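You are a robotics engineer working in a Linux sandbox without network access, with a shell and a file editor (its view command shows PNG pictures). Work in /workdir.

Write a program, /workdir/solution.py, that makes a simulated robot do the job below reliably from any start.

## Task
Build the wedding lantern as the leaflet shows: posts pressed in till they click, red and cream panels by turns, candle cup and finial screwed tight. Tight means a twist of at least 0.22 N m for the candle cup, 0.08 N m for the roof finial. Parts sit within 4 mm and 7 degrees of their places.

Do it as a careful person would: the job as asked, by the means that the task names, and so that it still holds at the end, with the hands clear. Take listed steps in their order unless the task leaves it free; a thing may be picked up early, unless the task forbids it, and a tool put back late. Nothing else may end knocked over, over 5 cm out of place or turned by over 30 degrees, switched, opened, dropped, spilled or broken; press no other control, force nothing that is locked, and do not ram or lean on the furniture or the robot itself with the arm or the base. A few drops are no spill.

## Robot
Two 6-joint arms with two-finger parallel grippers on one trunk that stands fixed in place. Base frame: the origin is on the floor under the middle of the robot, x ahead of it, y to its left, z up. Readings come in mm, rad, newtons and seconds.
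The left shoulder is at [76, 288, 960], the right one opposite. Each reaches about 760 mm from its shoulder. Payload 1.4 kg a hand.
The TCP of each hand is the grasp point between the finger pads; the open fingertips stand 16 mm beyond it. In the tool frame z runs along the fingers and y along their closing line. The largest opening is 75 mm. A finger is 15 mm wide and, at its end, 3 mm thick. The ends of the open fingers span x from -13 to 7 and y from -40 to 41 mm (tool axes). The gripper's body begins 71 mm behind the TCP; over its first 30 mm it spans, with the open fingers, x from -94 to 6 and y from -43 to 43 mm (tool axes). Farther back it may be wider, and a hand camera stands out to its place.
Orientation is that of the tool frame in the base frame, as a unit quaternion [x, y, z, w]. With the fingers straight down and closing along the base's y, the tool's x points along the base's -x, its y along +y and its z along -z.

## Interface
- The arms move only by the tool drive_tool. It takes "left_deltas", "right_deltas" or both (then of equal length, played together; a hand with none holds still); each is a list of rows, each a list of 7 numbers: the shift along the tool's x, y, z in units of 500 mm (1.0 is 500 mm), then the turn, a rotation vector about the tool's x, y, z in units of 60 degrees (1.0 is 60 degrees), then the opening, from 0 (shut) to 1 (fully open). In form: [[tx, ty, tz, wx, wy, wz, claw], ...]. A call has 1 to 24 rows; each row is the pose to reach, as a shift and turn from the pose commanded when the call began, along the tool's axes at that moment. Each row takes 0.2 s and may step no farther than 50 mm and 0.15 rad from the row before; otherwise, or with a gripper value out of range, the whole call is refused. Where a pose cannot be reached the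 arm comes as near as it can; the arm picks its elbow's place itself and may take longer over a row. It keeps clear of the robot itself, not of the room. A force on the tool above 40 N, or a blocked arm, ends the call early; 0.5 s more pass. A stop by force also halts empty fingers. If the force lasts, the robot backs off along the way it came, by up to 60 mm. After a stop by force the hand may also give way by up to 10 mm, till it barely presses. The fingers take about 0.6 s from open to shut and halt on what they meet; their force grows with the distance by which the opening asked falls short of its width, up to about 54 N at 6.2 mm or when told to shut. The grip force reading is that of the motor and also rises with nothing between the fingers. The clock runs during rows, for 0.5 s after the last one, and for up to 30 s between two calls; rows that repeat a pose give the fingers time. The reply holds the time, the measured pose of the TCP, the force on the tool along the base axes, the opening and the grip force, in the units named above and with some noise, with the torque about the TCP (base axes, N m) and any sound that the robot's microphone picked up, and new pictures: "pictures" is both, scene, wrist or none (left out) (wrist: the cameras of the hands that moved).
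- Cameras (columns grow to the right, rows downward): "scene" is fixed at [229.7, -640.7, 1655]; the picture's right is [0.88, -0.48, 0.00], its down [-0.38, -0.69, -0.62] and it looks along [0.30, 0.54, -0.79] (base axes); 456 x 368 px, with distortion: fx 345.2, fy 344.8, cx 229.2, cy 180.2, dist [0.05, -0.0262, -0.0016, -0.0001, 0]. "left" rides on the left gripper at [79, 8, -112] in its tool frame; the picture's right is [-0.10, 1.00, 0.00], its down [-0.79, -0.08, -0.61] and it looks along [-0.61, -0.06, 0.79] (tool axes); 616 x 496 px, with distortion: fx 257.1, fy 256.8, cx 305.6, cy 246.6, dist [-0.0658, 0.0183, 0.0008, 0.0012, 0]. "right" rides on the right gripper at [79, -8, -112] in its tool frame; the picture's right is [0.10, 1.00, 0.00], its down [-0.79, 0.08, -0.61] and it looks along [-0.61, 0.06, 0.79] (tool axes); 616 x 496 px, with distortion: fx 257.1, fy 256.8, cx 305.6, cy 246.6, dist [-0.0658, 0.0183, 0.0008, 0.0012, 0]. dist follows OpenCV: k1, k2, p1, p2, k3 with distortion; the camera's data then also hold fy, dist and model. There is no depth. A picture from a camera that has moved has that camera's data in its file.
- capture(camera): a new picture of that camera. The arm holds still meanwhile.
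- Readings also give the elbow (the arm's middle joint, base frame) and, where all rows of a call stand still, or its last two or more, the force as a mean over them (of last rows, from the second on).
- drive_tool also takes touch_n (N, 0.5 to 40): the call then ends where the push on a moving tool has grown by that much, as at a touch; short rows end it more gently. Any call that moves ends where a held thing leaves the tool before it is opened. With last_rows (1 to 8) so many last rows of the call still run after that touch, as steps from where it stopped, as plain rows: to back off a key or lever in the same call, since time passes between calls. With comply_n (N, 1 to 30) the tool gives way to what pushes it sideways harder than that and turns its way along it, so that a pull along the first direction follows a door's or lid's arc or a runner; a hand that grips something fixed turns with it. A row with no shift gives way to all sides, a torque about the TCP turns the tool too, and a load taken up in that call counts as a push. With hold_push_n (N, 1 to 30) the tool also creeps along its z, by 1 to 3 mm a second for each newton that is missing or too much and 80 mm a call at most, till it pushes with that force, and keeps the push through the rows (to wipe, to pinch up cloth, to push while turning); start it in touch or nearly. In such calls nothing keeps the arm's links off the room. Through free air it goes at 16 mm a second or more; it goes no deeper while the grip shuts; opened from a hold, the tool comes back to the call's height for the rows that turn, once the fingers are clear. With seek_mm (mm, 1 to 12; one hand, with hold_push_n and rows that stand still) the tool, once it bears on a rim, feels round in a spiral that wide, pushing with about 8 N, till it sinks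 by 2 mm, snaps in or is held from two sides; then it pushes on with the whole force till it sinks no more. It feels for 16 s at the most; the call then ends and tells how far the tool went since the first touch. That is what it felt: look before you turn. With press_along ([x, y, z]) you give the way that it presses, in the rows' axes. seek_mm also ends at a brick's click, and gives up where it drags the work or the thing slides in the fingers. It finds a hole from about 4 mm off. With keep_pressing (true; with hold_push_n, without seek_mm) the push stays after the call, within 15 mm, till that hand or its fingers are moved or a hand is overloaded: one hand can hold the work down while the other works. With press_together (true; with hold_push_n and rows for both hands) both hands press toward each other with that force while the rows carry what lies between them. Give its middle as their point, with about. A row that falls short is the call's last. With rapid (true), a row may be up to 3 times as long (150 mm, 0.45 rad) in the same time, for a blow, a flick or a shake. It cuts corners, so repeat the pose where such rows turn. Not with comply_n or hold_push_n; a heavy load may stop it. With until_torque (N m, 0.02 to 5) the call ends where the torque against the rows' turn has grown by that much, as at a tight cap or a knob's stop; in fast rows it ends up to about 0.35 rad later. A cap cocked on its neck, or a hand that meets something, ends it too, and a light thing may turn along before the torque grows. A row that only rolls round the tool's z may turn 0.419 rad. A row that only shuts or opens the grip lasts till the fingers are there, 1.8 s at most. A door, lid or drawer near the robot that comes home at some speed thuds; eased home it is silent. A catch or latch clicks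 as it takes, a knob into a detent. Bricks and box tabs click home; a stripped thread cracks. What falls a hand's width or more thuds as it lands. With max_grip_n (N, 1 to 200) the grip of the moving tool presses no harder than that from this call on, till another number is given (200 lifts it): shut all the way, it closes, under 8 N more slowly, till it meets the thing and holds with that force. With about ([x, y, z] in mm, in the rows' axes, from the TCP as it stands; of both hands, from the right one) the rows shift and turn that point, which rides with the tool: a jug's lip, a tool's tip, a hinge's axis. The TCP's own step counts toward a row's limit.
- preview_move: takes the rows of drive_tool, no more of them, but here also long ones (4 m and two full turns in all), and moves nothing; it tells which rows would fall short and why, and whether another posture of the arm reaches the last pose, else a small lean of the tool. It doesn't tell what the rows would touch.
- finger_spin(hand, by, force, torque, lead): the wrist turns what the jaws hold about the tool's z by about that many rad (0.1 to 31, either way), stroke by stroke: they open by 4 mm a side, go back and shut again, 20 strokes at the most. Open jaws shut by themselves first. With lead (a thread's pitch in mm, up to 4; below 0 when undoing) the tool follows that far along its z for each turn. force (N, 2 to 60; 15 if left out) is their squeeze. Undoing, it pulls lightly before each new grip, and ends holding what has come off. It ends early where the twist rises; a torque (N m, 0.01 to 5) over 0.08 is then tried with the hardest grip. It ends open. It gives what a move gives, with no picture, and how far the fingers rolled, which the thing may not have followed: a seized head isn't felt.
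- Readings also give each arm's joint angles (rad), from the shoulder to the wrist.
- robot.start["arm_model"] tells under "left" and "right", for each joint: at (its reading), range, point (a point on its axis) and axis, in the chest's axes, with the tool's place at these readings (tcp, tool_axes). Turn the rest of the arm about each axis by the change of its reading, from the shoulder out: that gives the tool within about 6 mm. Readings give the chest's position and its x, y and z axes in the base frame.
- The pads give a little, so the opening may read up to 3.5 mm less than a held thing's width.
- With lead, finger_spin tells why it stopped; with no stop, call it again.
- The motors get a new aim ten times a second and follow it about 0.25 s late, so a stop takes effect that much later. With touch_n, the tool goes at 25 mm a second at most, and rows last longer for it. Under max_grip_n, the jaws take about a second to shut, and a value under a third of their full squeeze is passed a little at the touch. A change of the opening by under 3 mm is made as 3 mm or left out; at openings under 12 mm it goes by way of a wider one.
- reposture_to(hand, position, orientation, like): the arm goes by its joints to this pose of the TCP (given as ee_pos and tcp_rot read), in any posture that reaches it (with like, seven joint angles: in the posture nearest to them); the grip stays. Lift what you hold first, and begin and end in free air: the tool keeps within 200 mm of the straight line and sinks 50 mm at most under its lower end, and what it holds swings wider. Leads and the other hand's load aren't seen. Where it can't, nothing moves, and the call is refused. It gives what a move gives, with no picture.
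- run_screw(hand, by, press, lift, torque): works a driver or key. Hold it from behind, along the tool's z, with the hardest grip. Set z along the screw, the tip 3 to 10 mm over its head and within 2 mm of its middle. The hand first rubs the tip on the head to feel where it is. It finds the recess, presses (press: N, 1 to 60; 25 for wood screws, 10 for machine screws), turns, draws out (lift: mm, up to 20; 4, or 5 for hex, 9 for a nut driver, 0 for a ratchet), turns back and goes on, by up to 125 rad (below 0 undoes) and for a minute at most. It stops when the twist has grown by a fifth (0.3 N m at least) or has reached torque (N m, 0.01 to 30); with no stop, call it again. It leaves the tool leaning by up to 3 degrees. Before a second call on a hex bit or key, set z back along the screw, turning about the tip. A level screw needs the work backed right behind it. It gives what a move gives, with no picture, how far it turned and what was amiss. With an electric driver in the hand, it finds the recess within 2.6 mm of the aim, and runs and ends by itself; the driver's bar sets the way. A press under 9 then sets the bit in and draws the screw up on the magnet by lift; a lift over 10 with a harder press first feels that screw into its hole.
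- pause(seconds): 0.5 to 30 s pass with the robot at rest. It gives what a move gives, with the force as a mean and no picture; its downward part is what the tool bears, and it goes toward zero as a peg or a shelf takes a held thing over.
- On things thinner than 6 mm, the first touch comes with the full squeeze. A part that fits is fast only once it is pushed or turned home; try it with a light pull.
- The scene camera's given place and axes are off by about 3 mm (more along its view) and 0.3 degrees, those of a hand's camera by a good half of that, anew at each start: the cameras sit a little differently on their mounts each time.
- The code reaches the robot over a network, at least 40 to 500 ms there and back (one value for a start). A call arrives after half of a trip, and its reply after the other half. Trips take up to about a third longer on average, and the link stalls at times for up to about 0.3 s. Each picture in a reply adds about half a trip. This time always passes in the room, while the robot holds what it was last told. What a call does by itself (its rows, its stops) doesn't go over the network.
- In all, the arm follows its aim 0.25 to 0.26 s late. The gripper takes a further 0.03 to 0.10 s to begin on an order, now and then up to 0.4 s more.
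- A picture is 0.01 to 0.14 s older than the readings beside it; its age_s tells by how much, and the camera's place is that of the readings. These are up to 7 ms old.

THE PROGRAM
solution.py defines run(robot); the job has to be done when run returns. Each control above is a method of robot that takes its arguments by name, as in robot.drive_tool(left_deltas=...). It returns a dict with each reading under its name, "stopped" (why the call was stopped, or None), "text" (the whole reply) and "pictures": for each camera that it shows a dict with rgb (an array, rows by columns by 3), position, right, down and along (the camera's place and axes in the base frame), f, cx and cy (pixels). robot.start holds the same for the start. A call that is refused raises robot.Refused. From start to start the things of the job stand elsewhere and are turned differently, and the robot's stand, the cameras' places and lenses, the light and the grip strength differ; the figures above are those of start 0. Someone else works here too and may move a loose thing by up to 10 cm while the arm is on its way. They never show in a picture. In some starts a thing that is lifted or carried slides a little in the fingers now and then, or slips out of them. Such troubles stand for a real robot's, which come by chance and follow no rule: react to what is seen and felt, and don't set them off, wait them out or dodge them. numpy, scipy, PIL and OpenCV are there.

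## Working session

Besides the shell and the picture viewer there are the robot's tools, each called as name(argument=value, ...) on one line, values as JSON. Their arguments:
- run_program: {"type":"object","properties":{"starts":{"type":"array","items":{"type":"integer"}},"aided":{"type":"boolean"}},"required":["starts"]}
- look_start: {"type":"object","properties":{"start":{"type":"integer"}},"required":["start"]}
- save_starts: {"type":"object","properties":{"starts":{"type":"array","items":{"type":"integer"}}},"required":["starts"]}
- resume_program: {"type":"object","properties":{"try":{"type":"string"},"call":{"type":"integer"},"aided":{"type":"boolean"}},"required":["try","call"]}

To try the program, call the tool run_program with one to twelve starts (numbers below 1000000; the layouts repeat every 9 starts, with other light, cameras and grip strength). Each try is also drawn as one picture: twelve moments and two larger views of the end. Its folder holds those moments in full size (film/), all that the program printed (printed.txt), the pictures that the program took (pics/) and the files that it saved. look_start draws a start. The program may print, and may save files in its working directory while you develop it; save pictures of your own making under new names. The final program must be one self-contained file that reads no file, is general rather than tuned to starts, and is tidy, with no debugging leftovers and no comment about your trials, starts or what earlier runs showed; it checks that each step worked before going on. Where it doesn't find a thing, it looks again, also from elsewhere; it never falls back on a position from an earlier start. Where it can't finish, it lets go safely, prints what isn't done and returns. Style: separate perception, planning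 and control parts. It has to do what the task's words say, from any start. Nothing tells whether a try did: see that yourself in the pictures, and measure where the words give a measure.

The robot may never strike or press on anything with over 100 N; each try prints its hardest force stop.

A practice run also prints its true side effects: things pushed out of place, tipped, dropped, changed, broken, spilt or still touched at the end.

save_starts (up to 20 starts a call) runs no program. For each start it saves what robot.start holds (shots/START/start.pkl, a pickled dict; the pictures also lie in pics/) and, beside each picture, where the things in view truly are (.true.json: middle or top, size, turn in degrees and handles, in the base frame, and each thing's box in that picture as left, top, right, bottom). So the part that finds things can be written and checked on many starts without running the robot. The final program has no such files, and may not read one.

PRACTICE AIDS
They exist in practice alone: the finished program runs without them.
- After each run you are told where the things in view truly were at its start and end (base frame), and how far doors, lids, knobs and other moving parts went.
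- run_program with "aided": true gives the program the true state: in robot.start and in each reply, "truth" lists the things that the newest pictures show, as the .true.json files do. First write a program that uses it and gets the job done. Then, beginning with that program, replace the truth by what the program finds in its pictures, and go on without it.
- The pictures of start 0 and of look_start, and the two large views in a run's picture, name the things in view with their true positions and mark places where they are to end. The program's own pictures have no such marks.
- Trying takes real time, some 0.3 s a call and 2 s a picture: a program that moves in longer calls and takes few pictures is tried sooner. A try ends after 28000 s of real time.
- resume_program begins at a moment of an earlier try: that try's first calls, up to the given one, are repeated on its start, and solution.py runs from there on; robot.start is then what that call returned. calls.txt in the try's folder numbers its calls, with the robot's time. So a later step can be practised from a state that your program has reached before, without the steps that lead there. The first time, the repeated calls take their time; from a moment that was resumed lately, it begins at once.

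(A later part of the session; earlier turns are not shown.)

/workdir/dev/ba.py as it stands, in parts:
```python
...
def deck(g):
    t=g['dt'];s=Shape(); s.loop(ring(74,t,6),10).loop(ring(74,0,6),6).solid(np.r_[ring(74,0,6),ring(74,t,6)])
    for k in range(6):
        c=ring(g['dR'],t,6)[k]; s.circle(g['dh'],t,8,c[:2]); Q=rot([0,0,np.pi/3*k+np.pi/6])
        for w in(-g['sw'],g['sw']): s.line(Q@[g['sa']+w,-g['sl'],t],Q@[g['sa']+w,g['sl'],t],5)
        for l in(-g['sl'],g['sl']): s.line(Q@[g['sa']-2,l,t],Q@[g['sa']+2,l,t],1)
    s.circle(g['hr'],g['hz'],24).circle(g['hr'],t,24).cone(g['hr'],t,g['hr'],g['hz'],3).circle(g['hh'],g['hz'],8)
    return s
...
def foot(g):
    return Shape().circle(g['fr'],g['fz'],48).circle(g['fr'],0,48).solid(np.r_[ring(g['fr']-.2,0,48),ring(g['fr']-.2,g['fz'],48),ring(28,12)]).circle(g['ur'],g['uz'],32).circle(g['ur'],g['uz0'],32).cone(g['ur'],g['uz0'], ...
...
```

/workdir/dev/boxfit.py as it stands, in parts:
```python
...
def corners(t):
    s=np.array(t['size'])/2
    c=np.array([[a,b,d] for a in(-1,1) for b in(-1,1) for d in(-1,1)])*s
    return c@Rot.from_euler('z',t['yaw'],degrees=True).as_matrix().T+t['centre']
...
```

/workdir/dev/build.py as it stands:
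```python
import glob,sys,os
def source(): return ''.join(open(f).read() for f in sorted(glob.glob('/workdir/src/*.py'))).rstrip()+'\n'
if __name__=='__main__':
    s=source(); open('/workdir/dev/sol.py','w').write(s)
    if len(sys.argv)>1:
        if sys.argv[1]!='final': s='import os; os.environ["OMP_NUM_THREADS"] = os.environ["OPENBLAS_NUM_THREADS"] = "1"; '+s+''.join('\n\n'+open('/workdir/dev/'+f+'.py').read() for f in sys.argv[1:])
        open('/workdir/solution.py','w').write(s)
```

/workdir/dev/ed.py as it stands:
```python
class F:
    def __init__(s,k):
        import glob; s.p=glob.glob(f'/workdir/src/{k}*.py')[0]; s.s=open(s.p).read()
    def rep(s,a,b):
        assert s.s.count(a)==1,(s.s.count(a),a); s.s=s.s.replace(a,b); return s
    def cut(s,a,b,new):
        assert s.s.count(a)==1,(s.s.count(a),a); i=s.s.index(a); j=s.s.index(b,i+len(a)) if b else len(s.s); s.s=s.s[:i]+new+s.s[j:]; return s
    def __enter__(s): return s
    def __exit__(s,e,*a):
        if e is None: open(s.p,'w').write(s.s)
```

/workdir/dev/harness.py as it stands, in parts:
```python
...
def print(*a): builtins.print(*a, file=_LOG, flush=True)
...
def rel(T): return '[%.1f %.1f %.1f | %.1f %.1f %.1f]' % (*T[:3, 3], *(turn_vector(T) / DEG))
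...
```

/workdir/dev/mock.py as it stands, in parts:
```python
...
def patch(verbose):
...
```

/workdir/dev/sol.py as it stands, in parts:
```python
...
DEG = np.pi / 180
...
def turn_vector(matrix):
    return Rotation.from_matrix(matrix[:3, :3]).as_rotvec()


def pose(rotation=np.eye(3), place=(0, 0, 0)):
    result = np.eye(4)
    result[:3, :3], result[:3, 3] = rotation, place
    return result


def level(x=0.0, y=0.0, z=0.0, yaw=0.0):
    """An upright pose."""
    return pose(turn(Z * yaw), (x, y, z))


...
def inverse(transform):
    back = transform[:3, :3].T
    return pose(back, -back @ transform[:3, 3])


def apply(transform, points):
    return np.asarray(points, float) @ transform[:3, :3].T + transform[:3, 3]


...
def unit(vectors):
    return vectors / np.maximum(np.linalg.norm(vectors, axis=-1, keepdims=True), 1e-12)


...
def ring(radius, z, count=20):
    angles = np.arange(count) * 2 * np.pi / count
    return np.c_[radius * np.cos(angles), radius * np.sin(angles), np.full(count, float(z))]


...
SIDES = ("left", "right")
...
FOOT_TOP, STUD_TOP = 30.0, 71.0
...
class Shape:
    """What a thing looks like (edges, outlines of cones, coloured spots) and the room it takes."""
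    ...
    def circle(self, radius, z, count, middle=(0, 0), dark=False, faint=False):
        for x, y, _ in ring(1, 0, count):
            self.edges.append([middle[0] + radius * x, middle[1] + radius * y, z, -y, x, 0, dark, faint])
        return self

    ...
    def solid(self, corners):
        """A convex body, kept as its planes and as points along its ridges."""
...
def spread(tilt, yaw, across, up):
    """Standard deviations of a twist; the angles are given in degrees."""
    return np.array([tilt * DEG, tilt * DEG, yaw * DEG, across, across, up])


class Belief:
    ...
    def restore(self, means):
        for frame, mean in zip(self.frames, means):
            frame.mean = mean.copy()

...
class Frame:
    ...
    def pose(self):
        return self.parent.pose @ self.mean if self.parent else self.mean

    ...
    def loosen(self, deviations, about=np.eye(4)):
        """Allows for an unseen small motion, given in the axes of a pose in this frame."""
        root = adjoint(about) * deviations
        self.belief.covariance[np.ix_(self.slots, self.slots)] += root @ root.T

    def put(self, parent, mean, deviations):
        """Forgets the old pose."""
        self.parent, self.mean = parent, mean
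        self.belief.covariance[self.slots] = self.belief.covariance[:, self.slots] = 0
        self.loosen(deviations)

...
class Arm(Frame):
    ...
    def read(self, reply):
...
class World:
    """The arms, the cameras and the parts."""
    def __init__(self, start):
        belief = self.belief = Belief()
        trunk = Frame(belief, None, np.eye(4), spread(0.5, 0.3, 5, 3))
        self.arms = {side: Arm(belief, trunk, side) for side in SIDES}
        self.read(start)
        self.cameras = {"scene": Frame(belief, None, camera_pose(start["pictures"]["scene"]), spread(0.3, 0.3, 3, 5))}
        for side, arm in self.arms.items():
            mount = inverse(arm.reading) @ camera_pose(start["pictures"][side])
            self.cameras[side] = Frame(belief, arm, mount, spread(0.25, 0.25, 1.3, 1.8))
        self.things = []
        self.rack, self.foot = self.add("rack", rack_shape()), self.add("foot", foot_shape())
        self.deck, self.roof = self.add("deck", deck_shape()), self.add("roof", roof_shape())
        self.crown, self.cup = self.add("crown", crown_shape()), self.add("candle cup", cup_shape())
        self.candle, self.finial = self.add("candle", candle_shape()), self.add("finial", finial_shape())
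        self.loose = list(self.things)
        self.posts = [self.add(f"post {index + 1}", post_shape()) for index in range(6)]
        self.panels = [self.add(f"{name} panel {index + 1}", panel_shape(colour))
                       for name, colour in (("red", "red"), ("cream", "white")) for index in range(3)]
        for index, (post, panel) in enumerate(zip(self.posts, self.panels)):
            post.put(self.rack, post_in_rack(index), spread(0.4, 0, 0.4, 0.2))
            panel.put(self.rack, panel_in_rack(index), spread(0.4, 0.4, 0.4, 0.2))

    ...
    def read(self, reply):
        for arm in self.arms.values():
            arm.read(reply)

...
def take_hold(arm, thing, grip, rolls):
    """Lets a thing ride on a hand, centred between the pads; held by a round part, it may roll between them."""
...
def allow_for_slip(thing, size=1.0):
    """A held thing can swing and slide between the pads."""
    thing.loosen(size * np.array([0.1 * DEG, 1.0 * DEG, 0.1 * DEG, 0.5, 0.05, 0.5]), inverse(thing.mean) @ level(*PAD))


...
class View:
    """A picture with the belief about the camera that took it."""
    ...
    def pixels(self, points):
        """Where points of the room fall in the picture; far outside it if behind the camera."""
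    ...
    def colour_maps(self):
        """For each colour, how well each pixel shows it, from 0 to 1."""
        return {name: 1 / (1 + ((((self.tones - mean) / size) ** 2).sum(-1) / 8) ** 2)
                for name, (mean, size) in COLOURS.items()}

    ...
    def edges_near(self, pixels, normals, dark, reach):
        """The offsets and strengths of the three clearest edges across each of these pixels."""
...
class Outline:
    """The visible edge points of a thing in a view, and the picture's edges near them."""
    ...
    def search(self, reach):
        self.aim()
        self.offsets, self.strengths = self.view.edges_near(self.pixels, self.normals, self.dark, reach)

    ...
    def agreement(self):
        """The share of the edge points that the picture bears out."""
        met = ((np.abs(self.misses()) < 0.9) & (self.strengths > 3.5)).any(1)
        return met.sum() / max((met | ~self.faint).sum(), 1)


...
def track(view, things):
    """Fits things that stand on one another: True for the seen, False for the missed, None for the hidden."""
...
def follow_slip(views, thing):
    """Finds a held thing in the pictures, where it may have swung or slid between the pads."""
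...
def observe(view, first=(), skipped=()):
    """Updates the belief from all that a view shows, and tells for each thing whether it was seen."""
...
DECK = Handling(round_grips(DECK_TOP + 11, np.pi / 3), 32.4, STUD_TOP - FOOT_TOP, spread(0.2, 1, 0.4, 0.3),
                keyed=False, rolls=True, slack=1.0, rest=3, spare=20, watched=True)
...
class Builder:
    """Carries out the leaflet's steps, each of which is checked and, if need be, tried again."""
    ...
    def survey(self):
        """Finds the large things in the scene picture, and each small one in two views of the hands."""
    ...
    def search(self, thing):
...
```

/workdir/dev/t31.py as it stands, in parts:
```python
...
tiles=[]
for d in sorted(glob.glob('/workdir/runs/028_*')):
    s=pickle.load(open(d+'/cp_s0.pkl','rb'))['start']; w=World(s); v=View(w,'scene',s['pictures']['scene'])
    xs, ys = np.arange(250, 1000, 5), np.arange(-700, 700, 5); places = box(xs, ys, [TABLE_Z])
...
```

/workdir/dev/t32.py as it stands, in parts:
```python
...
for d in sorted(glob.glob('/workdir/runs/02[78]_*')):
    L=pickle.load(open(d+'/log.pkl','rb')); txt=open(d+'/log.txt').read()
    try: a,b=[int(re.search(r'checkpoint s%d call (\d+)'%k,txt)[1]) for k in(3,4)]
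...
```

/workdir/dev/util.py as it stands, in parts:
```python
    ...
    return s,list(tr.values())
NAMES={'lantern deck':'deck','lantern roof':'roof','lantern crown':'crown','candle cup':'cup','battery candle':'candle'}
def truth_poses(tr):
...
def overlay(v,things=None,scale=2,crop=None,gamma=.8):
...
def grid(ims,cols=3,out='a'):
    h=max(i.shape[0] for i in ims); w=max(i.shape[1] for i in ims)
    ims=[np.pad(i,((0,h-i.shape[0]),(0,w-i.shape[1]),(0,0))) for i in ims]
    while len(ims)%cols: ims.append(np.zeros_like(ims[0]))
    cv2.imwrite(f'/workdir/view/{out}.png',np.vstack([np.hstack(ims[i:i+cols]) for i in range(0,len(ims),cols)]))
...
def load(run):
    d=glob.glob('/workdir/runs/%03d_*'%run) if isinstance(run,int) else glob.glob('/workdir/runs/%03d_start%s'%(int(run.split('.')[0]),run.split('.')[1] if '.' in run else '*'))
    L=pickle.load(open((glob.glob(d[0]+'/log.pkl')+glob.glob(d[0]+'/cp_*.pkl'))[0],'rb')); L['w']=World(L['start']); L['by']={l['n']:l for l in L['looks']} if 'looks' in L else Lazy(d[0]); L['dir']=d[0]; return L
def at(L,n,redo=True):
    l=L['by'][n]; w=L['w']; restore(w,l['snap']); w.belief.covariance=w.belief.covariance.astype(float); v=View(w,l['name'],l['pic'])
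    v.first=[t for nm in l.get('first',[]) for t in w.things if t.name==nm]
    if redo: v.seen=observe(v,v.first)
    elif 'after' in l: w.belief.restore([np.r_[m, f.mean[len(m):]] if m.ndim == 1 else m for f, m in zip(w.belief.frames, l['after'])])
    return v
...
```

View /workdir/view/a.png

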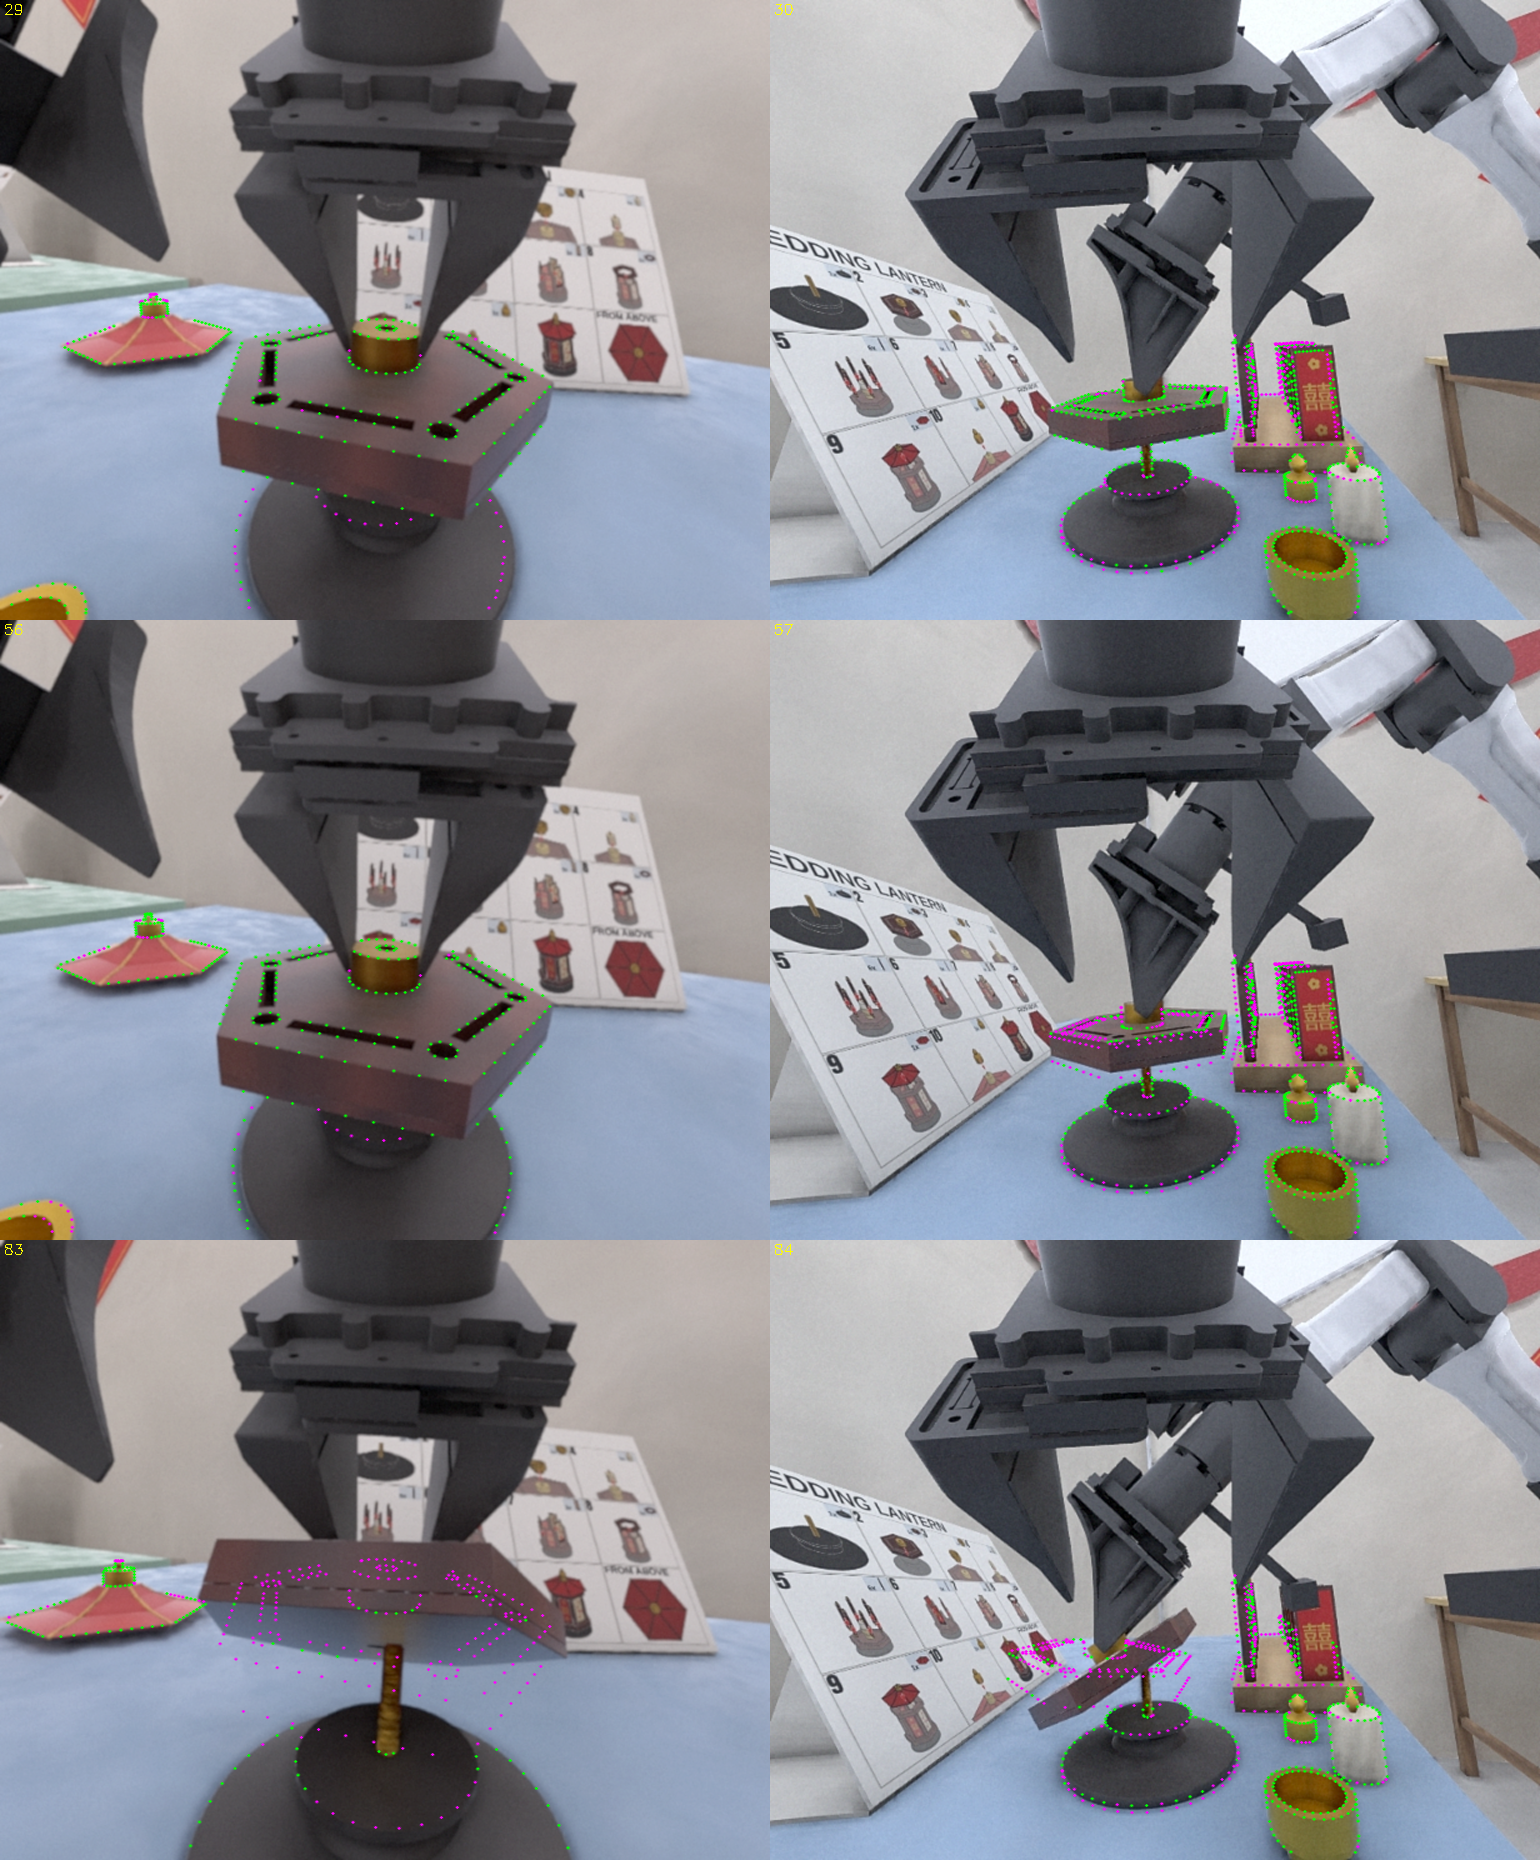

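```bash
cd /workdir/dev; cat > t35.py <<'EOF'
from util import *
import re,sys
tiles=[]
for run in ('28.40','28.45','28.47'):
    L=load(run); txt=open(L['dir']+'/log.txt').read(); txt=txt[txt.index('STEP red panel 1'):]
    n=int(re.search(r'look #(\d+) left deck',txt)[1]); v=at(L,n,False); w=L['w']
    T=w.deck.pose@level(z=-30); e=apply(inverse(T),v.camera.place); print(run,n,e)
    w.foot.mean=T; w.deck.mean=level(z=30)
    tiles.append(overlay(v,[w.foot],scale=7,crop=6,gamma=.55))
grid(tiles,1)
EOF
OMP_NUM_THREADS=1 python3 t35.py
```

```text
28.40 411 [-142.16  176.42  261.98]
28.45 430 [-44.61 187.27 235.99]
28.47 427 [ -77.98 -205.79  259.72]
```

View /workdir/view/a.png

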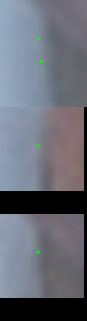

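```bash
cd /workdir/dev; cat > t35.py <<'EOF'
from util import *
import re,sys
tiles=[]
for run in ('29.41','29.59','28.47'):
    L=load(run); txt=open(L['dir']+'/log.txt').read(); txt=txt[txt.index('STEP the deck'):txt.index('checkpoint s1')]
    ns=[int(x) for x in re.findall(r'look #(\d+) \w+ foot',txt)]
    for n in (ns[1],ns[-1]):
        v=at(L,n,False); w=L['w']
        if n==ns[-1]: T=w.deck.pose@level(z=-30); print(rel(w.deck.mean)); w.foot.mean=T; w.deck.mean=level(z=30)
        e=apply(inverse(w.foot.pose),v.camera.place); print(run,n,e)
        tiles.append(overlay(v,[w.foot],scale=5,crop=6,gamma=.55))
grid(tiles,2)
EOF
OMP_NUM_THREADS=1 python3 t35.py
```

```text
29.41 25 [-47.23 276.89 128.61]
[0.0 0.0 30.0 | 0.0 0.0 -35.4]
29.41 41 [-199.01  198.91  128.67]
29.59 24 [-48.05 288.78 130.65]
[0.0 0.0 30.0 | 0.0 0.0 -35.6]
29.59 46 [-206.5   205.72  130.62]
28.47 26 [-62.97 274.54 134.95]
[0.0 0.0 30.0 | 0.0 0.0 -25.6]
28.47 48 [-175.18  220.18  135.36]
```

View /workdir/view/a.png

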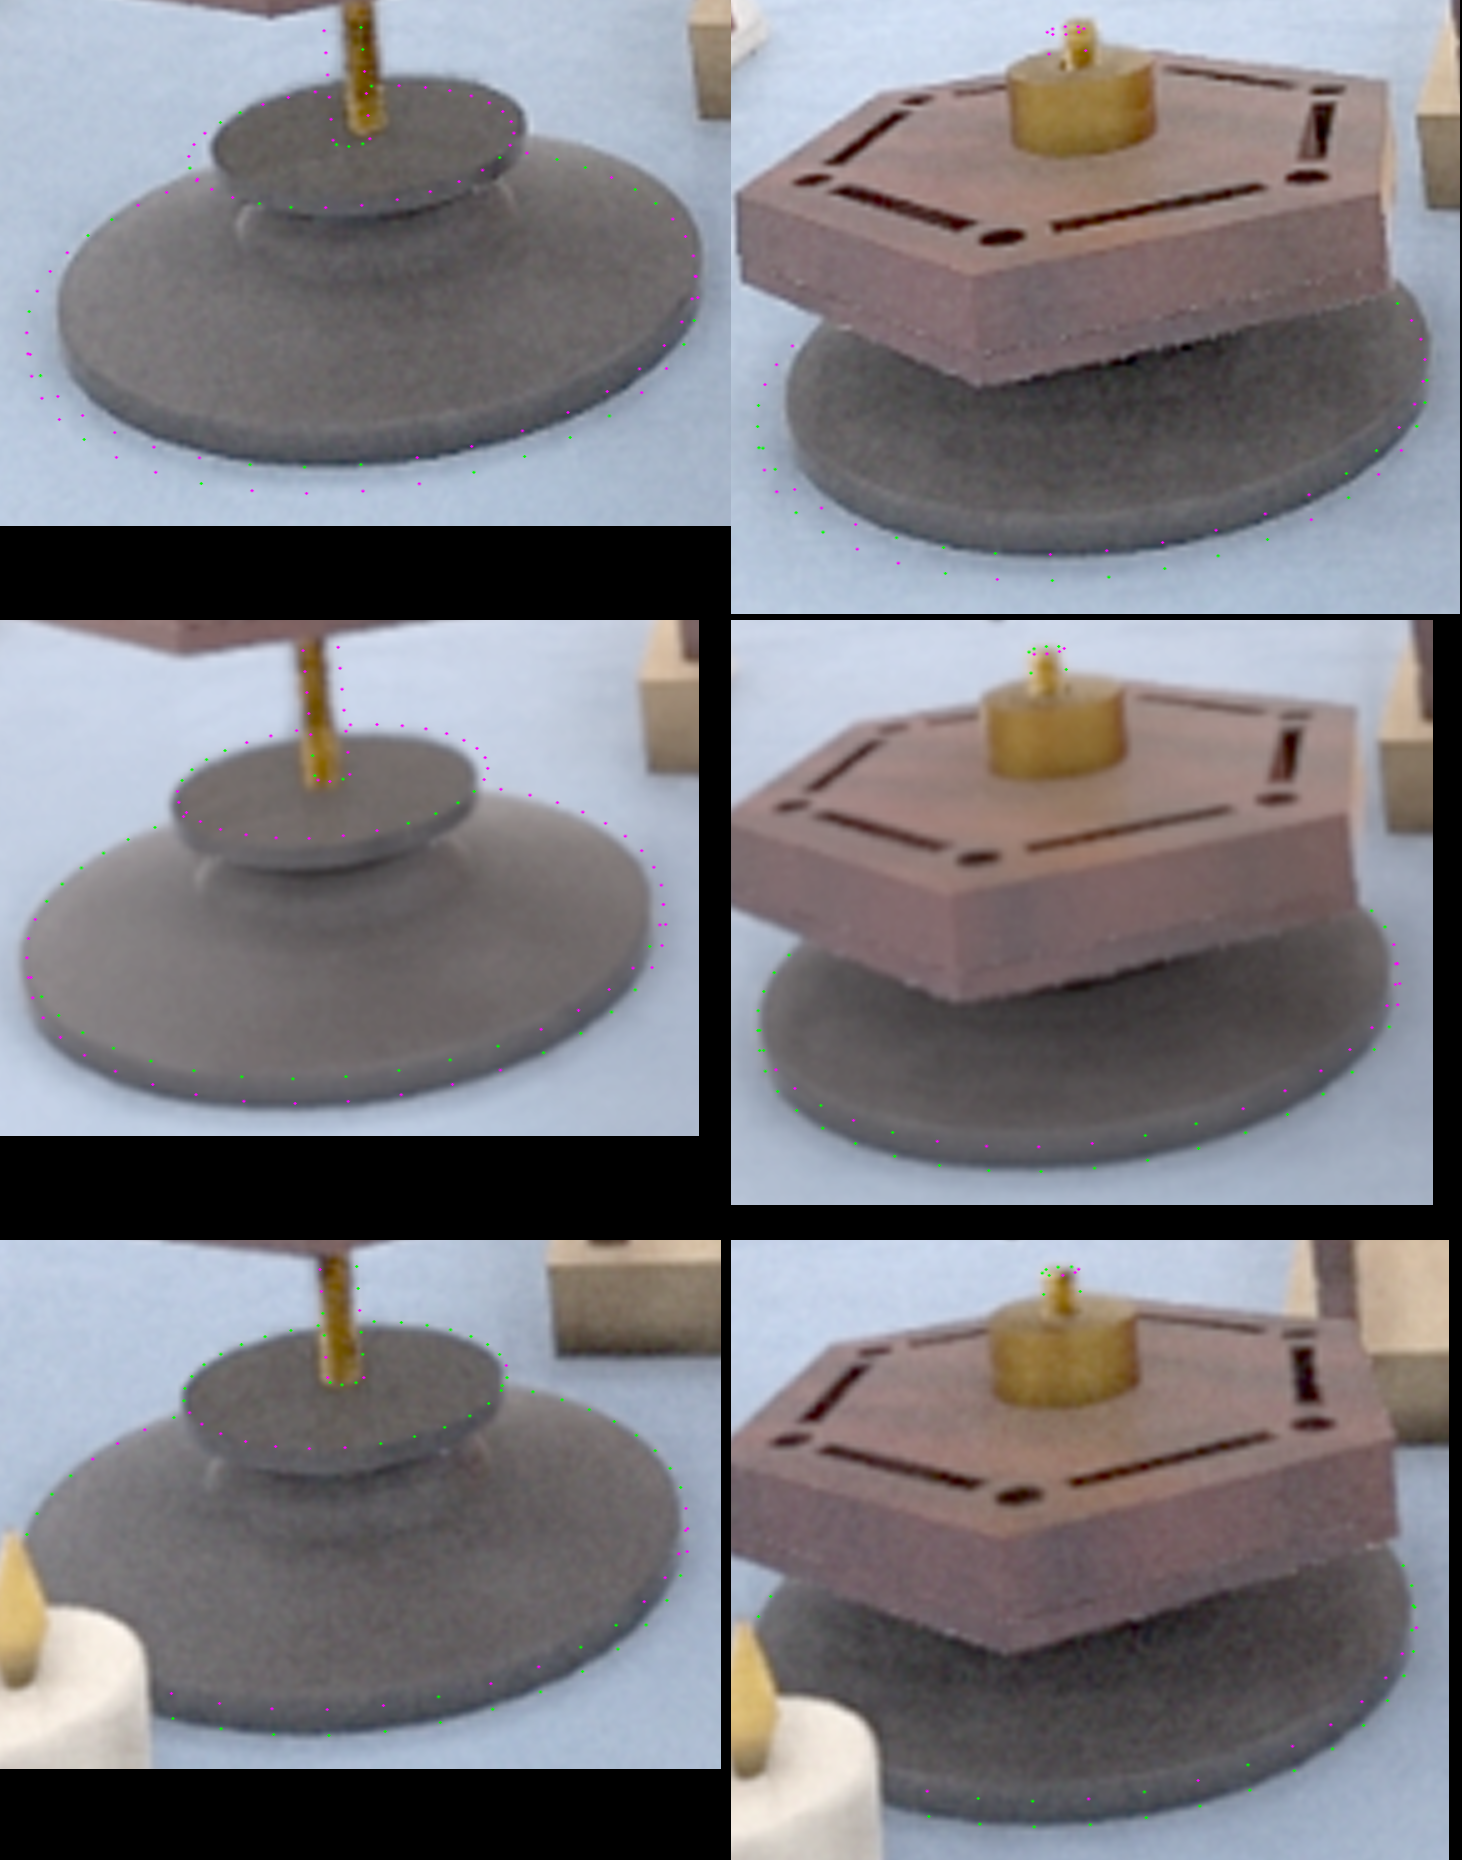

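```bash
cd /workdir/dev; cat > t36.py <<'EOF'
import re,glob,sys,collections
import numpy as np
for d in sorted(glob.glob('/workdir/runs/%s_*'%sys.argv[1])):
    txt=open(d+'/log.txt').read(); o=[]
    for step in txt.split('STEP ')[1:]:
        name=step.split('\n')[0]
        if not re.search(sys.argv[2],name): continue
        c=collections.defaultdict(list)
        for l in step.split('\n'):
            m=re.match(r'  look #\d+ (\w+) (.*) seen',l)
            if m:
                f=re.findall(r'([a-z][a-z 0-9]*?) (True|False|None) n(\d+) a([\d.]+)',m[2])
                if len(f)==2:
                    for t,s,n,a in f: c[m[1][0]+':'+t].append((s,int(n),float(a)))
        o.append(' '.join('%s n%d a%.2f F%d/%d'%(k,np.median([x[1] for x in v]),np.median([x[2] for x in v]),sum(x[0]=='False' for x in v),len(v)) for k,v in c.items())+' retries %d'%step.count("doesn't"))
    print(d[-11:],' | '.join(o))
EOF
python3 t36.py '02[89]' 'the deck'; python3 t36.py '028' 'the roof'
```

```text
028_start40 r:foot n27 a0.92 F0/6 r:deck n195 a0.98 F0/6 l:foot n105 a0.81 F0/6 l:deck n201 a0.76 F1/6 retries 0
028_start41 r:foot n35 a0.52 F3/11 r:deck n201 a0.98 F0/11 l:foot n106 a0.51 F5/11 l:deck n199 a0.34 F10/11 retries 0
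028_start42 l:foot n36 a1.00 F0/6 l:deck n213 a0.95 F0/6 r:foot n103 a0.86 F0/6 r:deck n196 a0.88 F1/6 retries 0
028_start43 l:foot n32 a0.91 F0/6 l:deck n200 a0.99 F0/6 r:foot n100 a0.80 F0/6 r:deck n188 a0.90 F0/6 retries 0
028_start44 l:foot n28 a0.86 F0/5 l:deck n195 a0.99 F0/5 r:foot n104 a0.84 F0/5 r:deck n199 a0.85 F1/5 retries 0
028_start45 r:foot n39 a0.96 F0/6 r:deck n202 a0.97 F0/6 l:foot n105 a0.82 F0/6 l:deck n206 a0.80 F0/6 retries 0
028_start46 l:foot n44 a0.91 F0/3 l:deck n198 a0.96 F0/3 r:foot n99 a0.83 F0/3 r:deck n181 a0.87 F0/3 retries 0
028_start47 r:foot n31 a0.57 F0/7 r:deck n197 a0.97 F0/7 l:foot n92 a0.87 F0/7 l:deck n195 a0.82 F0/7 retries 0
028_start48 r:foot n24 a0.67 F0/5 r:deck n200 a0.99 F0/5 l:foot n104 a0.74 F0/5 l:deck n201 a0.28 F5/5 retries 0
028_start49 r:foot n27 a0.91 F0/6 r:deck n194 a0.99 F0/6 l:foot n104 a0.81 F0/6 l:deck n204 a0.80 F0/6 retries 0
028_start50 r:foot n31 a0.63 F4/30 r:deck n200 a0.97 F0/30 l:foot n104 a0.66 F1/30 l:deck n200 a0.83 F2/30 retries 4
028_start55 l:foot n40 a0.97 F0/5 l:deck n203 a0.93 F0/5 r:foot n104 a0.83 F0/5 r:deck n187 a0.92 F0/5 retries 0
029_start32 r:foot n34 a0.92 F1/5 r:deck n200 a0.98 F0/5 l:foot n105 a0.83 F0/5 l:deck n195 a0.76 F0/5 retries 0
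029_start41 r:foot n33 a0.91 F1/5 r:deck n201 a0.98 F0/5 l:foot n107 a0.45 F5/5 l:deck n196 a0.70 F0/5 retries 0
029_start50 r:foot n31 a0.78 F3/17 r:deck n197 a0.98 F1/17 l:foot n104 a0.65 F0/17 l:deck n204 a0.34 F12/17 retries 6
029_start59 r:foot n30 a0.52 F1/7 r:deck n197 a0.98 F0/7 l:foot n105 a0.77 F0/7 l:deck n201 a0.53 F0/7 retries 0
028_start40 l:crown n21 a0.93 F1/6 l:roof n73 a0.83 F0/6 r:crown n54 a0.90 F0/6 r:roof n52 a0.91 F0/6 retries 0
028_start41  retries 0
028_start42 l:crown n14 a0.94 F0/6 l:roof n73 a0.86 F0/6 r:crown n43 a0.94 F0/6 r:roof n56 a0.86 F0/6 retries 0
028_start43 
028_start44 l:crown n22 a0.98 F0/6 l:roof n72 a0.86 F0/6 r:crown n51 a0.95 F0/6 r:roof n53 a0.93 F0/6 retries 0
028_start45 l:crown n10 a0.12 F0/5 l:roof n92 a0.85 F0/5 r:crown n26 a1.00 F0/5 r:roof n56 a0.96 F0/5 retries 0
028_start46 l:crown n22 a0.83 F0/5 l:roof n64 a0.91 F0/5 r:crown n55 a0.71 F2/5 r:roof n54 a0.85 F0/5 retries 0
028_start47 l:crown n9 a0.89 F0/7 l:roof n90 a0.88 F0/7 r:crown n36 a0.92 F0/7 r:roof n60 a0.92 F0/7 retries 0
028_start48 l:crown n24 a0.88 F0/6 l:roof n84 a0.82 F0/6 r:crown n55 a0.94 F0/6 r:roof n58 a0.95 F0/6 retries 0
028_start49 l:crown n23 a0.97 F2/6 l:roof n68 a0.83 F0/6 r:crown n48 a0.99 F0/6 r:roof n55 a0.90 F0/6 retries 0
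028_start50 
028_start55 l:crown n19 a0.92 F0/6 l:roof n72 a0.81 F0/6 r:crown n46 a0.86 F0/6 r:roof n55 a0.91 F0/6 retries 0
```

```bash
cd /workdir/dev; cat t28.py; cat > t37.py <<'EOF'
from util import *
rg=np.random.default_rng(0)
for d in sorted(glob.glob('/workdir/runs/028_*')):
    s=pickle.load(open(d+'/cp_s0.pkl','rb'))['start']; w=World(s); o=d[-2:]
    for c in SIDES:
        v=View(w,c,s['pictures'][c]); m=cv2.erode((v.colour_maps['table']>.5).astype(np.uint8),np.ones((15,15))); ys,xs=np.nonzero(m); k=rg.choice(len(xs),400); a=rg.uniform(0,6.3,400)
        off,st=v.edges_near(np.c_[xs[k],ys[k]].astype(float),np.c_[np.cos(a),np.sin(a)],np.zeros(400),2); st=(st*(np.abs(off)<.9)).max(1)
        g=np.median(np.linalg.norm(np.diff(v.smooth,axis=1),axis=2))
        o+='  %s grain %.2f hit %.2f p50 %.1f p90 %.1f ratio %.2f'%(c[0],g,(st>3.5).mean(),np.median(st),np.percentile(st,90),np.percentile(st,90)/g)
    print(o)
EOF
OMP_NUM_THREADS=1 python3 t37.py; OMP_NUM_THREADS=1 python3 t28.py '29.41#25' | cut -c1-200 | head
```

```text
from util import *
import sys
for a in sys.argv[1:]:
    run,n=a.split('#'); L=load(run); w=L['w']; l=L['by'][int(n)]; restore(w,l['snap']); c0=w.cameras[l['name']].place.copy(); v=at(L,int(n))
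    print(a,{t.name:s for t,s in v.seen.items() if s is not None},'cam moved',v.camera.place-c0,[(t.name,t.place) for t in v.first],[(t['centre']) for t in l['truth'] if any(f.name in t['name'] for f in v.first)])
40  l grain 1.25 hit 0.03 p50 0.9 p90 2.3 ratio 1.86  r grain 1.31 hit 0.07 p50 1.2 p90 2.9 ratio 2.20
41  l grain 1.69 hit 0.15 p50 1.3 p90 4.4 ratio 2.60  r grain 0.95 hit 0.02 p50 0.7 p90 1.9 ratio 2.01
42  l grain 1.93 hit 0.14 p50 1.5 p90 3.8 ratio 1.95  r grain 1.81 hit 0.15 p50 1.5 p90 4.0 ratio 2.21
43  l grain 1.17 hit 0.04 p50 0.8 p90 2.4 ratio 2.02  r grain 1.17 hit 0.07 p50 0.9 p90 3.0 ratio 2.55
44  l grain 1.07 hit 0.05 p50 0.8 p90 2.4 ratio 2.23  r grain 1.52 hit 0.06 p50 1.2 p90 3.0 ratio 1.98
45  l grain 1.70 hit 0.11 p50 1.4 p90 3.6 ratio 2.14  r grain 0.71 hit 0.04 p50 0.5 p90 2.0 ratio 2.84
46  l grain 1.08 hit 0.06 p50 0.7 p90 2.7 ratio 2.52  r grain 1.44 hit 0.07 p50 1.1 p90 3.1 ratio 2.17
47  l grain 1.70 hit 0.05 p50 1.3 p90 2.9 ratio 1.73  r grain 1.51 hit 0.04 p50 1.1 p90 2.7 ratio 1.80
48  l grain 1.82 hit 0.13 p50 1.6 p90 3.9 ratio 2.14  r grain 0.92 hit 0.04 p50 0.7 p90 2.0 ratio 2.23
49  l grain 2.00 hit 0.13 p50 1.5 p90 3.9 ratio 1.95  r grain 1.46 hit 0.07 p50 1.2 p90 3.3 ratio 2.24
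50  l grain 1.60 hit 0.12 p50 1.3 p90 3.8 ratio 2.39  r grain 1.02 hit 0.05 p50 0.7 p90 2.4 ratio 2.38
55  l grain 0.89 hit 0.04 p50 0.5 p90 2.0 ratio 2.29  r grain 1.65 hit 0.14 p50 1.4 p90 3.9 ratio 2.39
29.41#25 {'deck': True, 'foot': False, 'candle cup': True, 'candle': True, 'finial': True} cam moved [-0.    0.63  0.01] [('foot', array([ 604.03, -149.36,  739.66])), ('deck', array([ 597.65, -149.49
```

```bash
cd /workdir/dev; cat > t38.py <<'EOF'
# mean edge profiles round the foot in its own (r,z) coordinates, after a free fit
from util import *
import re
rows={}; tiles=[]
for run in ['28.%d'%s for s in (40,42,43,44,45,46,47,49,55,50,48)]+['29.59','29.32']:
    L=load(run); txt=open(L['dir']+'/log.txt').read(); txt=txt[txt.index('STEP the deck'):txt.index('checkpoint s1')]
    n=[int(x) for x in re.findall(r'look #(\d+) \w+ foot',txt)][1]; v=at(L,n,False); w=L['w']; f=w.foot
    f.put(None,f.pose,spread(.3,0,3,3)); track(v,[f]); f.put(None,f.pose,spread(.3,0,2,2)); track(v,[f]); T=f.pose; e=apply(inverse(T),v.camera.place); T=T@level(yaw=np.arctan2(e[1],e[0]))
    def prof(name,P,xs):
        im=cv2.remap(v.linear,v.pixels(apply(T,P)).astype(np.float32),None,cv2.INTER_CUBIC).mean(0); g=np.linalg.norm(np.diff(im,axis=0),axis=1); g2=np.linalg.norm(np.diff(255*np.abs(im)**(1/2.2),axis=0),axis=1)*10; xs=(xs[1:]+xs[:-1])/2
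        pk=[k for k in range(1,len(g)-1) if g[k]==g[max(k-12,0):k+12].max() and g2[k]>3]; rows.setdefault(name,[]).append(' '.join('%.1f(%.0f)'%(xs[k],g2[k]) for k in pk))
    def arc(a0,a1,r,z): a=np.linspace(a0,a1,30)[:,None]*DEG; return np.stack(np.broadcast_arrays(r*np.cos(a),r*np.sin(a),z),-1)
    zs=np.arange(-3,9,.1); prof('base front z',arc(-30,30,68,zs),zs); prof('base back z',np.vstack([arc(115,135,68,zs),arc(-135,-115,68,zs)]),zs)
    rs=np.arange(65,71,.1); prof('base side r',np.vstack([arc(70,82,rs,2),arc(-82,-70,rs,2)]),rs)
    zs=np.arange(22,34,.1); prof('plate front z',arc(-30,30,34,zs),zs); prof('plate back z',arc(150,210,34,zs),zs)
    rs=np.arange(31,37,.1); prof('plate side r',np.vstack([arc(85,95,rs,29.5),arc(-95,-85,rs,29.5)]),rs)
for k,r in rows.items(): print(k,' | '.join(r))
EOF
OMP_NUM_THREADS=1 python3 t38.py
```

```text
base front z -0.1(60) 5.0(8) 7.5(4) | -2.1(16) 0.5(12) 3.4(54) 8.8(5) | 0.4(14) 3.5(55) | -2.3(18) -0.0(57) 5.9(10) | 1.4(21) 4.0(62) | 0.3(50) 6.3(10) | -2.6(19) 0.1(70) 5.7(9) | -2.4(22) 0.2(70) 5.2(7) 7.5(4) | 0.5(13) 4.0(48) | -0.6(23) 2.2(77) 5.7(9) 8.0(8) | 4.2(51) 8.5(7) | -1.3(61) 4.5(8) 6.9(3) | 0.2(60) 5.2(8)
base back z 4.7(30) | 4.6(30) | 4.6(26) | 4.7(29) | 4.0(31) | 4.1(22) | 4.8(35) | -0.8(5) 5.2(31) | 4.3(23) | 4.7(41) | 4.2(28) | 3.0(33) | 4.6(29)
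base side r 68.2(30) 70.6(11) | 67.4(34) | 69.7(7) | 67.6(38) | 67.6(31) | 67.6(30) | 65.2(36) 68.1(22) | 68.2(36) 70.6(10) | 66.6(32) | 67.3(32) | 67.6(28) | 65.9(21) 70.0(28) | 67.6(31)
plate front z 26.1(8) 30.2(12) | 22.5(6) 28.1(12) 32.2(21) | 27.9(11) 31.7(26) | 26.0(9) 30.3(29) | 24.7(7) 28.9(12) 33.0(4) | 26.1(9) 30.5(16) | 22.4(5) 23.7(5) 26.0(15) 30.0(6) | 26.4(14) 30.0(12) | 22.7(5) 28.7(7) 32.6(21) | 22.6(8) 25.4(7) 27.3(16) 31.3(11) | 22.9(5) 26.2(5) 29.4(11) 33.3(4) | 22.5(7) 24.8(14) 28.7(10) | 22.3(5) 26.4(9)
plate back z 30.0(39) | 23.5(4) 29.9(44) | 23.0(6) 29.3(42) | 30.0(42) | 30.2(43) | 22.5(5) 29.1(44) | 29.9(47) | 25.4(4) 30.2(37) | 29.3(46) | 29.8(61) | 29.9(35) | 28.0(56) | 30.5(37)
plate side r 33.9(61) | 33.7(69) | 33.0(70) | 33.9(57) | 34.0(68) | 34.1(49) | 34.4(52) | 34.3(61) | 33.8(55) | 33.6(80) | 33.9(51) | 31.7(41) 35.0(26) | 34.2(51)
```

```bash
cd /workdir/dev; cat > t39.py <<'EOF'
# replay survey..deck line-up with the present code against logged replies; compare with truth
from util import *
import re,sys,builtins
class End(Exception): pass
class Play:
    Refused=KeyError
    def __init__(s,L): s.L=L; s.start=L['start']; s.n=0; s.have=set(L['by'])
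    def next(s,want):
        r=dict(s.L['calls'][s.n][2]); s.n+=1; r['pictures']={}
        if s.n in s.have: l=s.L['by'][s.n]; r['pictures'][l['name']]=l['pic']
        return r
for run in sys.argv[1:]:
    L=load(run); txt=open(L['dir']+'/log.txt').read(); txt=txt[txt.index('STEP the deck'):]; txt=txt[:txt.index('offset')]
    ns=[int(x) for x in re.findall(r'look #(\d+)',txt)][2:-2]; w=L['w']; restore(w,L['by'][ns[0]]['snap']); w.belief.covariance=w.belief.covariance.astype(float)
    tr=lambda k:[t['centre'] for t in L['calls'][k-1][2].get('truth') or [] if t['name']=='lantern deck']
    seat=next((tr(k)[0] for k in range(ns[-1],len(L['calls'])) if tr(k) and 784<tr(k)[0][2]<800),None); seat=[606,-151,786] if run=='29.50' else seat
    o=[]; k=ns[0]
    for i,(a,b) in enumerate(zip(ns[::2],ns[1::2])):
        while k<b: k+=1; w.read(L['calls'][k-1][2])
        vs=[View(w,L['by'][n]['name'],L['by'][n]['pic']) for n in (a,b)]
        if i==0:
            for v in vs: observe(v,skipped=[w.deck])
            follow_slip(vs,w.deck)
        else:
            allow_for_slip(w.deck,.5)
            for v in vs: observe(v,[w.foot,w.deck])
    ag=[]
    for v in vs:
        for t in (w.foot,w.deck): ol=Outline(v,t); ol.search(2); ag.append(ol.agreement())
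    print(run,'err',w.deck.place-w.foot.place-30*Z-(np.array(tr(a)[0])-[*seat[:2],786.5]),'agree',np.array(ag))
EOF
R="28.40 28.41 28.42 28.43 28.44 28.47 28.48 28.50 28.55 29.41 29.50 29.59"; export OMP_NUM_THREADS=1; python3 t39.py $R > /tmp/a; python3 - <<'EOF'
from ed import F
with F('b') as f:
    f.rep('''        self.faces.append((corners.mean(0), unit(np.cross(corners[2] - corners[1], corners[1] - corners[0])), patch.edges))
''','''        self.faces.append((corners.mean(0), unit(np.cross(corners[2] - corners[1], corners[1] - corners[0])), 0.2, patch.edges))
''')
    f.rep('''    def cone(self,''','''    def brink(self, radius, z, count):
        """The top edge of a plain disc, which shows only on its far side."""
        for outward, edge in zip(ring(1, 0, count), Shape().circle(radius, z, count).edges):
            self.faces.append((outward * radius, -outward, -0.05, [edge]))
        return self

    def cone(self,''')
    f.rep('''        for middle, normal, edges in self.faces:
            rows += edges if unit(eye - middle) @ normal > 0.2 else []''','''        for middle, normal, least, edges in self.faces:
            rows += edges if unit(eye - middle) @ normal > least else []''')
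    f.cut('''    shape = Shape().circle(68, 4, 48)''','''    shape.cone(3.9, FOOT_TOP''','''    shape = Shape().brink(68, 5, 48).circle(68, 0, 48)
    shape.solid(np.r_[ring(67.8, 0, 48), ring(67.8, 5, 48), ring(28, 12, 48)]).cone(28, 12, 23, 21, 0)
    shape.brink(34, FOOT_TOP, 32).circle(34, 26, 32, faint=True).cone(23, 21, 34, 26, 0).cone(34, 26, 34, FOOT_TOP, 0)
''')
EOF
python3 build.py; python3 t39.py $R > /tmp/b; paste /tmp/a /tmp/b
```

```text
28.40 err [ 0.38  0.19 -0.3 ] agree [1.   0.99 0.86 0.78]	28.40 err [0.19 0.41 0.3 ] agree [1.   0.99 0.96 0.77]
28.41 err [ 1.62 -2.62 -1.92] agree [0.7  0.48 0.44 0.79]	28.41 err [-0.4  -0.34 -0.12] agree [0.98 0.84 0.85 0.94]
28.42 err [ 0.42  0.47 -1.14] agree [1.   0.96 0.86 0.89]	28.42 err [ 0.12  0.44 -0.54] agree [1.   0.95 1.   0.9 ]
28.43 err [-0.37  0.24 -0.78] agree [0.92 0.99 0.8  0.89]	28.43 err [-0.56  0.24 -0.24] agree [0.97 0.99 0.98 0.89]
28.44 err [-0.92 -0.35 -0.48] agree [0.88 0.99 0.83 0.9 ]	28.44 err [-1.15 -0.33 -0.23] agree [0.91 0.99 0.97 0.89]
28.47 err [ 0.24 -0.09 -0.55] agree [0.62 0.97 0.91 0.87]	28.47 err [1.38 0.23 0.26] agree [0.43 0.92 0.89 0.82]
28.48 err [ 0.07 -1.46 -1.72] agree [0.61 0.99 0.79 0.66]	28.48 err [-2.11  0.26 -0.68] agree [0.94 1.   0.94 0.63]
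28.50 err [-1.   -4.12 -0.56] agree [0.41 0.97 0.67 0.87]	28.50 err [-1.66 -2.51 -0.38] agree [0.3  0.98 0.97 0.83]
28.55 err [-0.    0.35 -0.29] agree [0.97 0.92 0.83 0.94]	28.55 err [-0.22  0.35  0.24] agree [0.97 0.92 1.   0.94]
29.41 err [-0.6  -0.69  0.21] agree [0.83 0.98 0.37 0.73]	29.41 err [ 0.5  -0.32  0.43] agree [0.92 0.97 1.   0.86]
29.50 err [-0.26 -2.91 -0.8 ] agree [0.21 0.99 0.86 0.87]	29.50 err [-0.09 -1.21 -0.15] agree [0.52 0.98 0.98 0.88]
29.59 err [ 0.41 -1.69 -1.79] agree [0.62 0.99 0.78 0.71]	29.59 err [ 0.22 -1.08 -0.71] agree [0.53 0.99 0.93 0.75]
```

```bash
cd /workdir/dev; python3 - <<'EOF'
s=open('t39.py').read()
s=s.replace("""[2:-2]; w=L['w']; restore(w,L['by'][ns[0]]['snap']); w.belief.covariance=w.belief.covariance.astype(float)
""","""; B=Builder(Play(L)); w=B.world; K=[0]
    def upto(n):
        while K[0]<n: K[0]+=1; w.read(L['calls'][K[0]-1][2])
    def vw(n): upto(n); return View(w,L['by'][n]['name'],L['by'][n]['pic'])
    B.outlooks=lambda:(vw(n) for n in L['by'] if n<ns[0]); B.survey()
    w.deck.loosen(spread(0,.5,1,0)); [observe(vw(n),[w.deck]) for n in ns[:2]]; upto(int(re.search(r'width \\S+ #(\\d+)',txt)[1])); arm=w.arms[L['by'][ns[0]]['name']]
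    g=min((g for _,gs in DECK.grips for g in gs),key=lambda g:np.linalg.norm(turn_vector(inverse(w.deck.pose@g)@arm.pose))); take_hold(arm,w.deck,g,True); ns=ns[2:-2]
""").replace("o=[]; k=ns[0]","o=[]; k=K[0]")
open('t39.py','w').write(s)
EOF
R="28.40 28.41 28.43 28.44 28.47 28.48"; R2="28.49 28.50 28.55 29.41 29.50 29.59"; export OMP_NUM_THREADS=1; python3 t39.py $R > /tmp/a & python3 t39.py $R2 > /tmp/b; wait; cat /tmp/a /tmp/b
```

```text
28.40 err [0.12 0.43 0.31] agree [1.   0.99 0.96 0.78]
28.41 err [-0.43 -0.32 -0.11] agree [0.99 0.84 0.85 0.95]
28.43 err [-0.6   0.25 -0.18] agree [0.97 0.99 0.98 0.88]
28.44 err [-1.13 -0.35 -0.1 ] agree [0.96 0.99 0.97 0.89]
28.47 err [ 1.07 -0.5   0.36] agree [0.53 0.94 0.95 0.84]
28.48 err [-2.12  0.29 -0.57] agree [0.94 1.   0.95 0.66]
28.49 err [-0.56  0.32 -0.4 ] agree [1.   0.98 0.96 0.83]
28.50 err [-0.79 -1.88 -0.59] agree [0.42 0.98 0.97 0.83]
28.55 err [-0.23  0.34  0.28] agree [0.97 0.92 1.   0.94]
29.41 err [ 0.46 -0.32  0.49] agree [0.92 0.97 1.   0.87]
29.50 err [-0.35 -0.91  0.08] agree [0.64 0.98 0.98 0.88]
29.59 err [ 0.16 -1.1  -0.73] agree [0.47 0.98 0.94 0.75]
```

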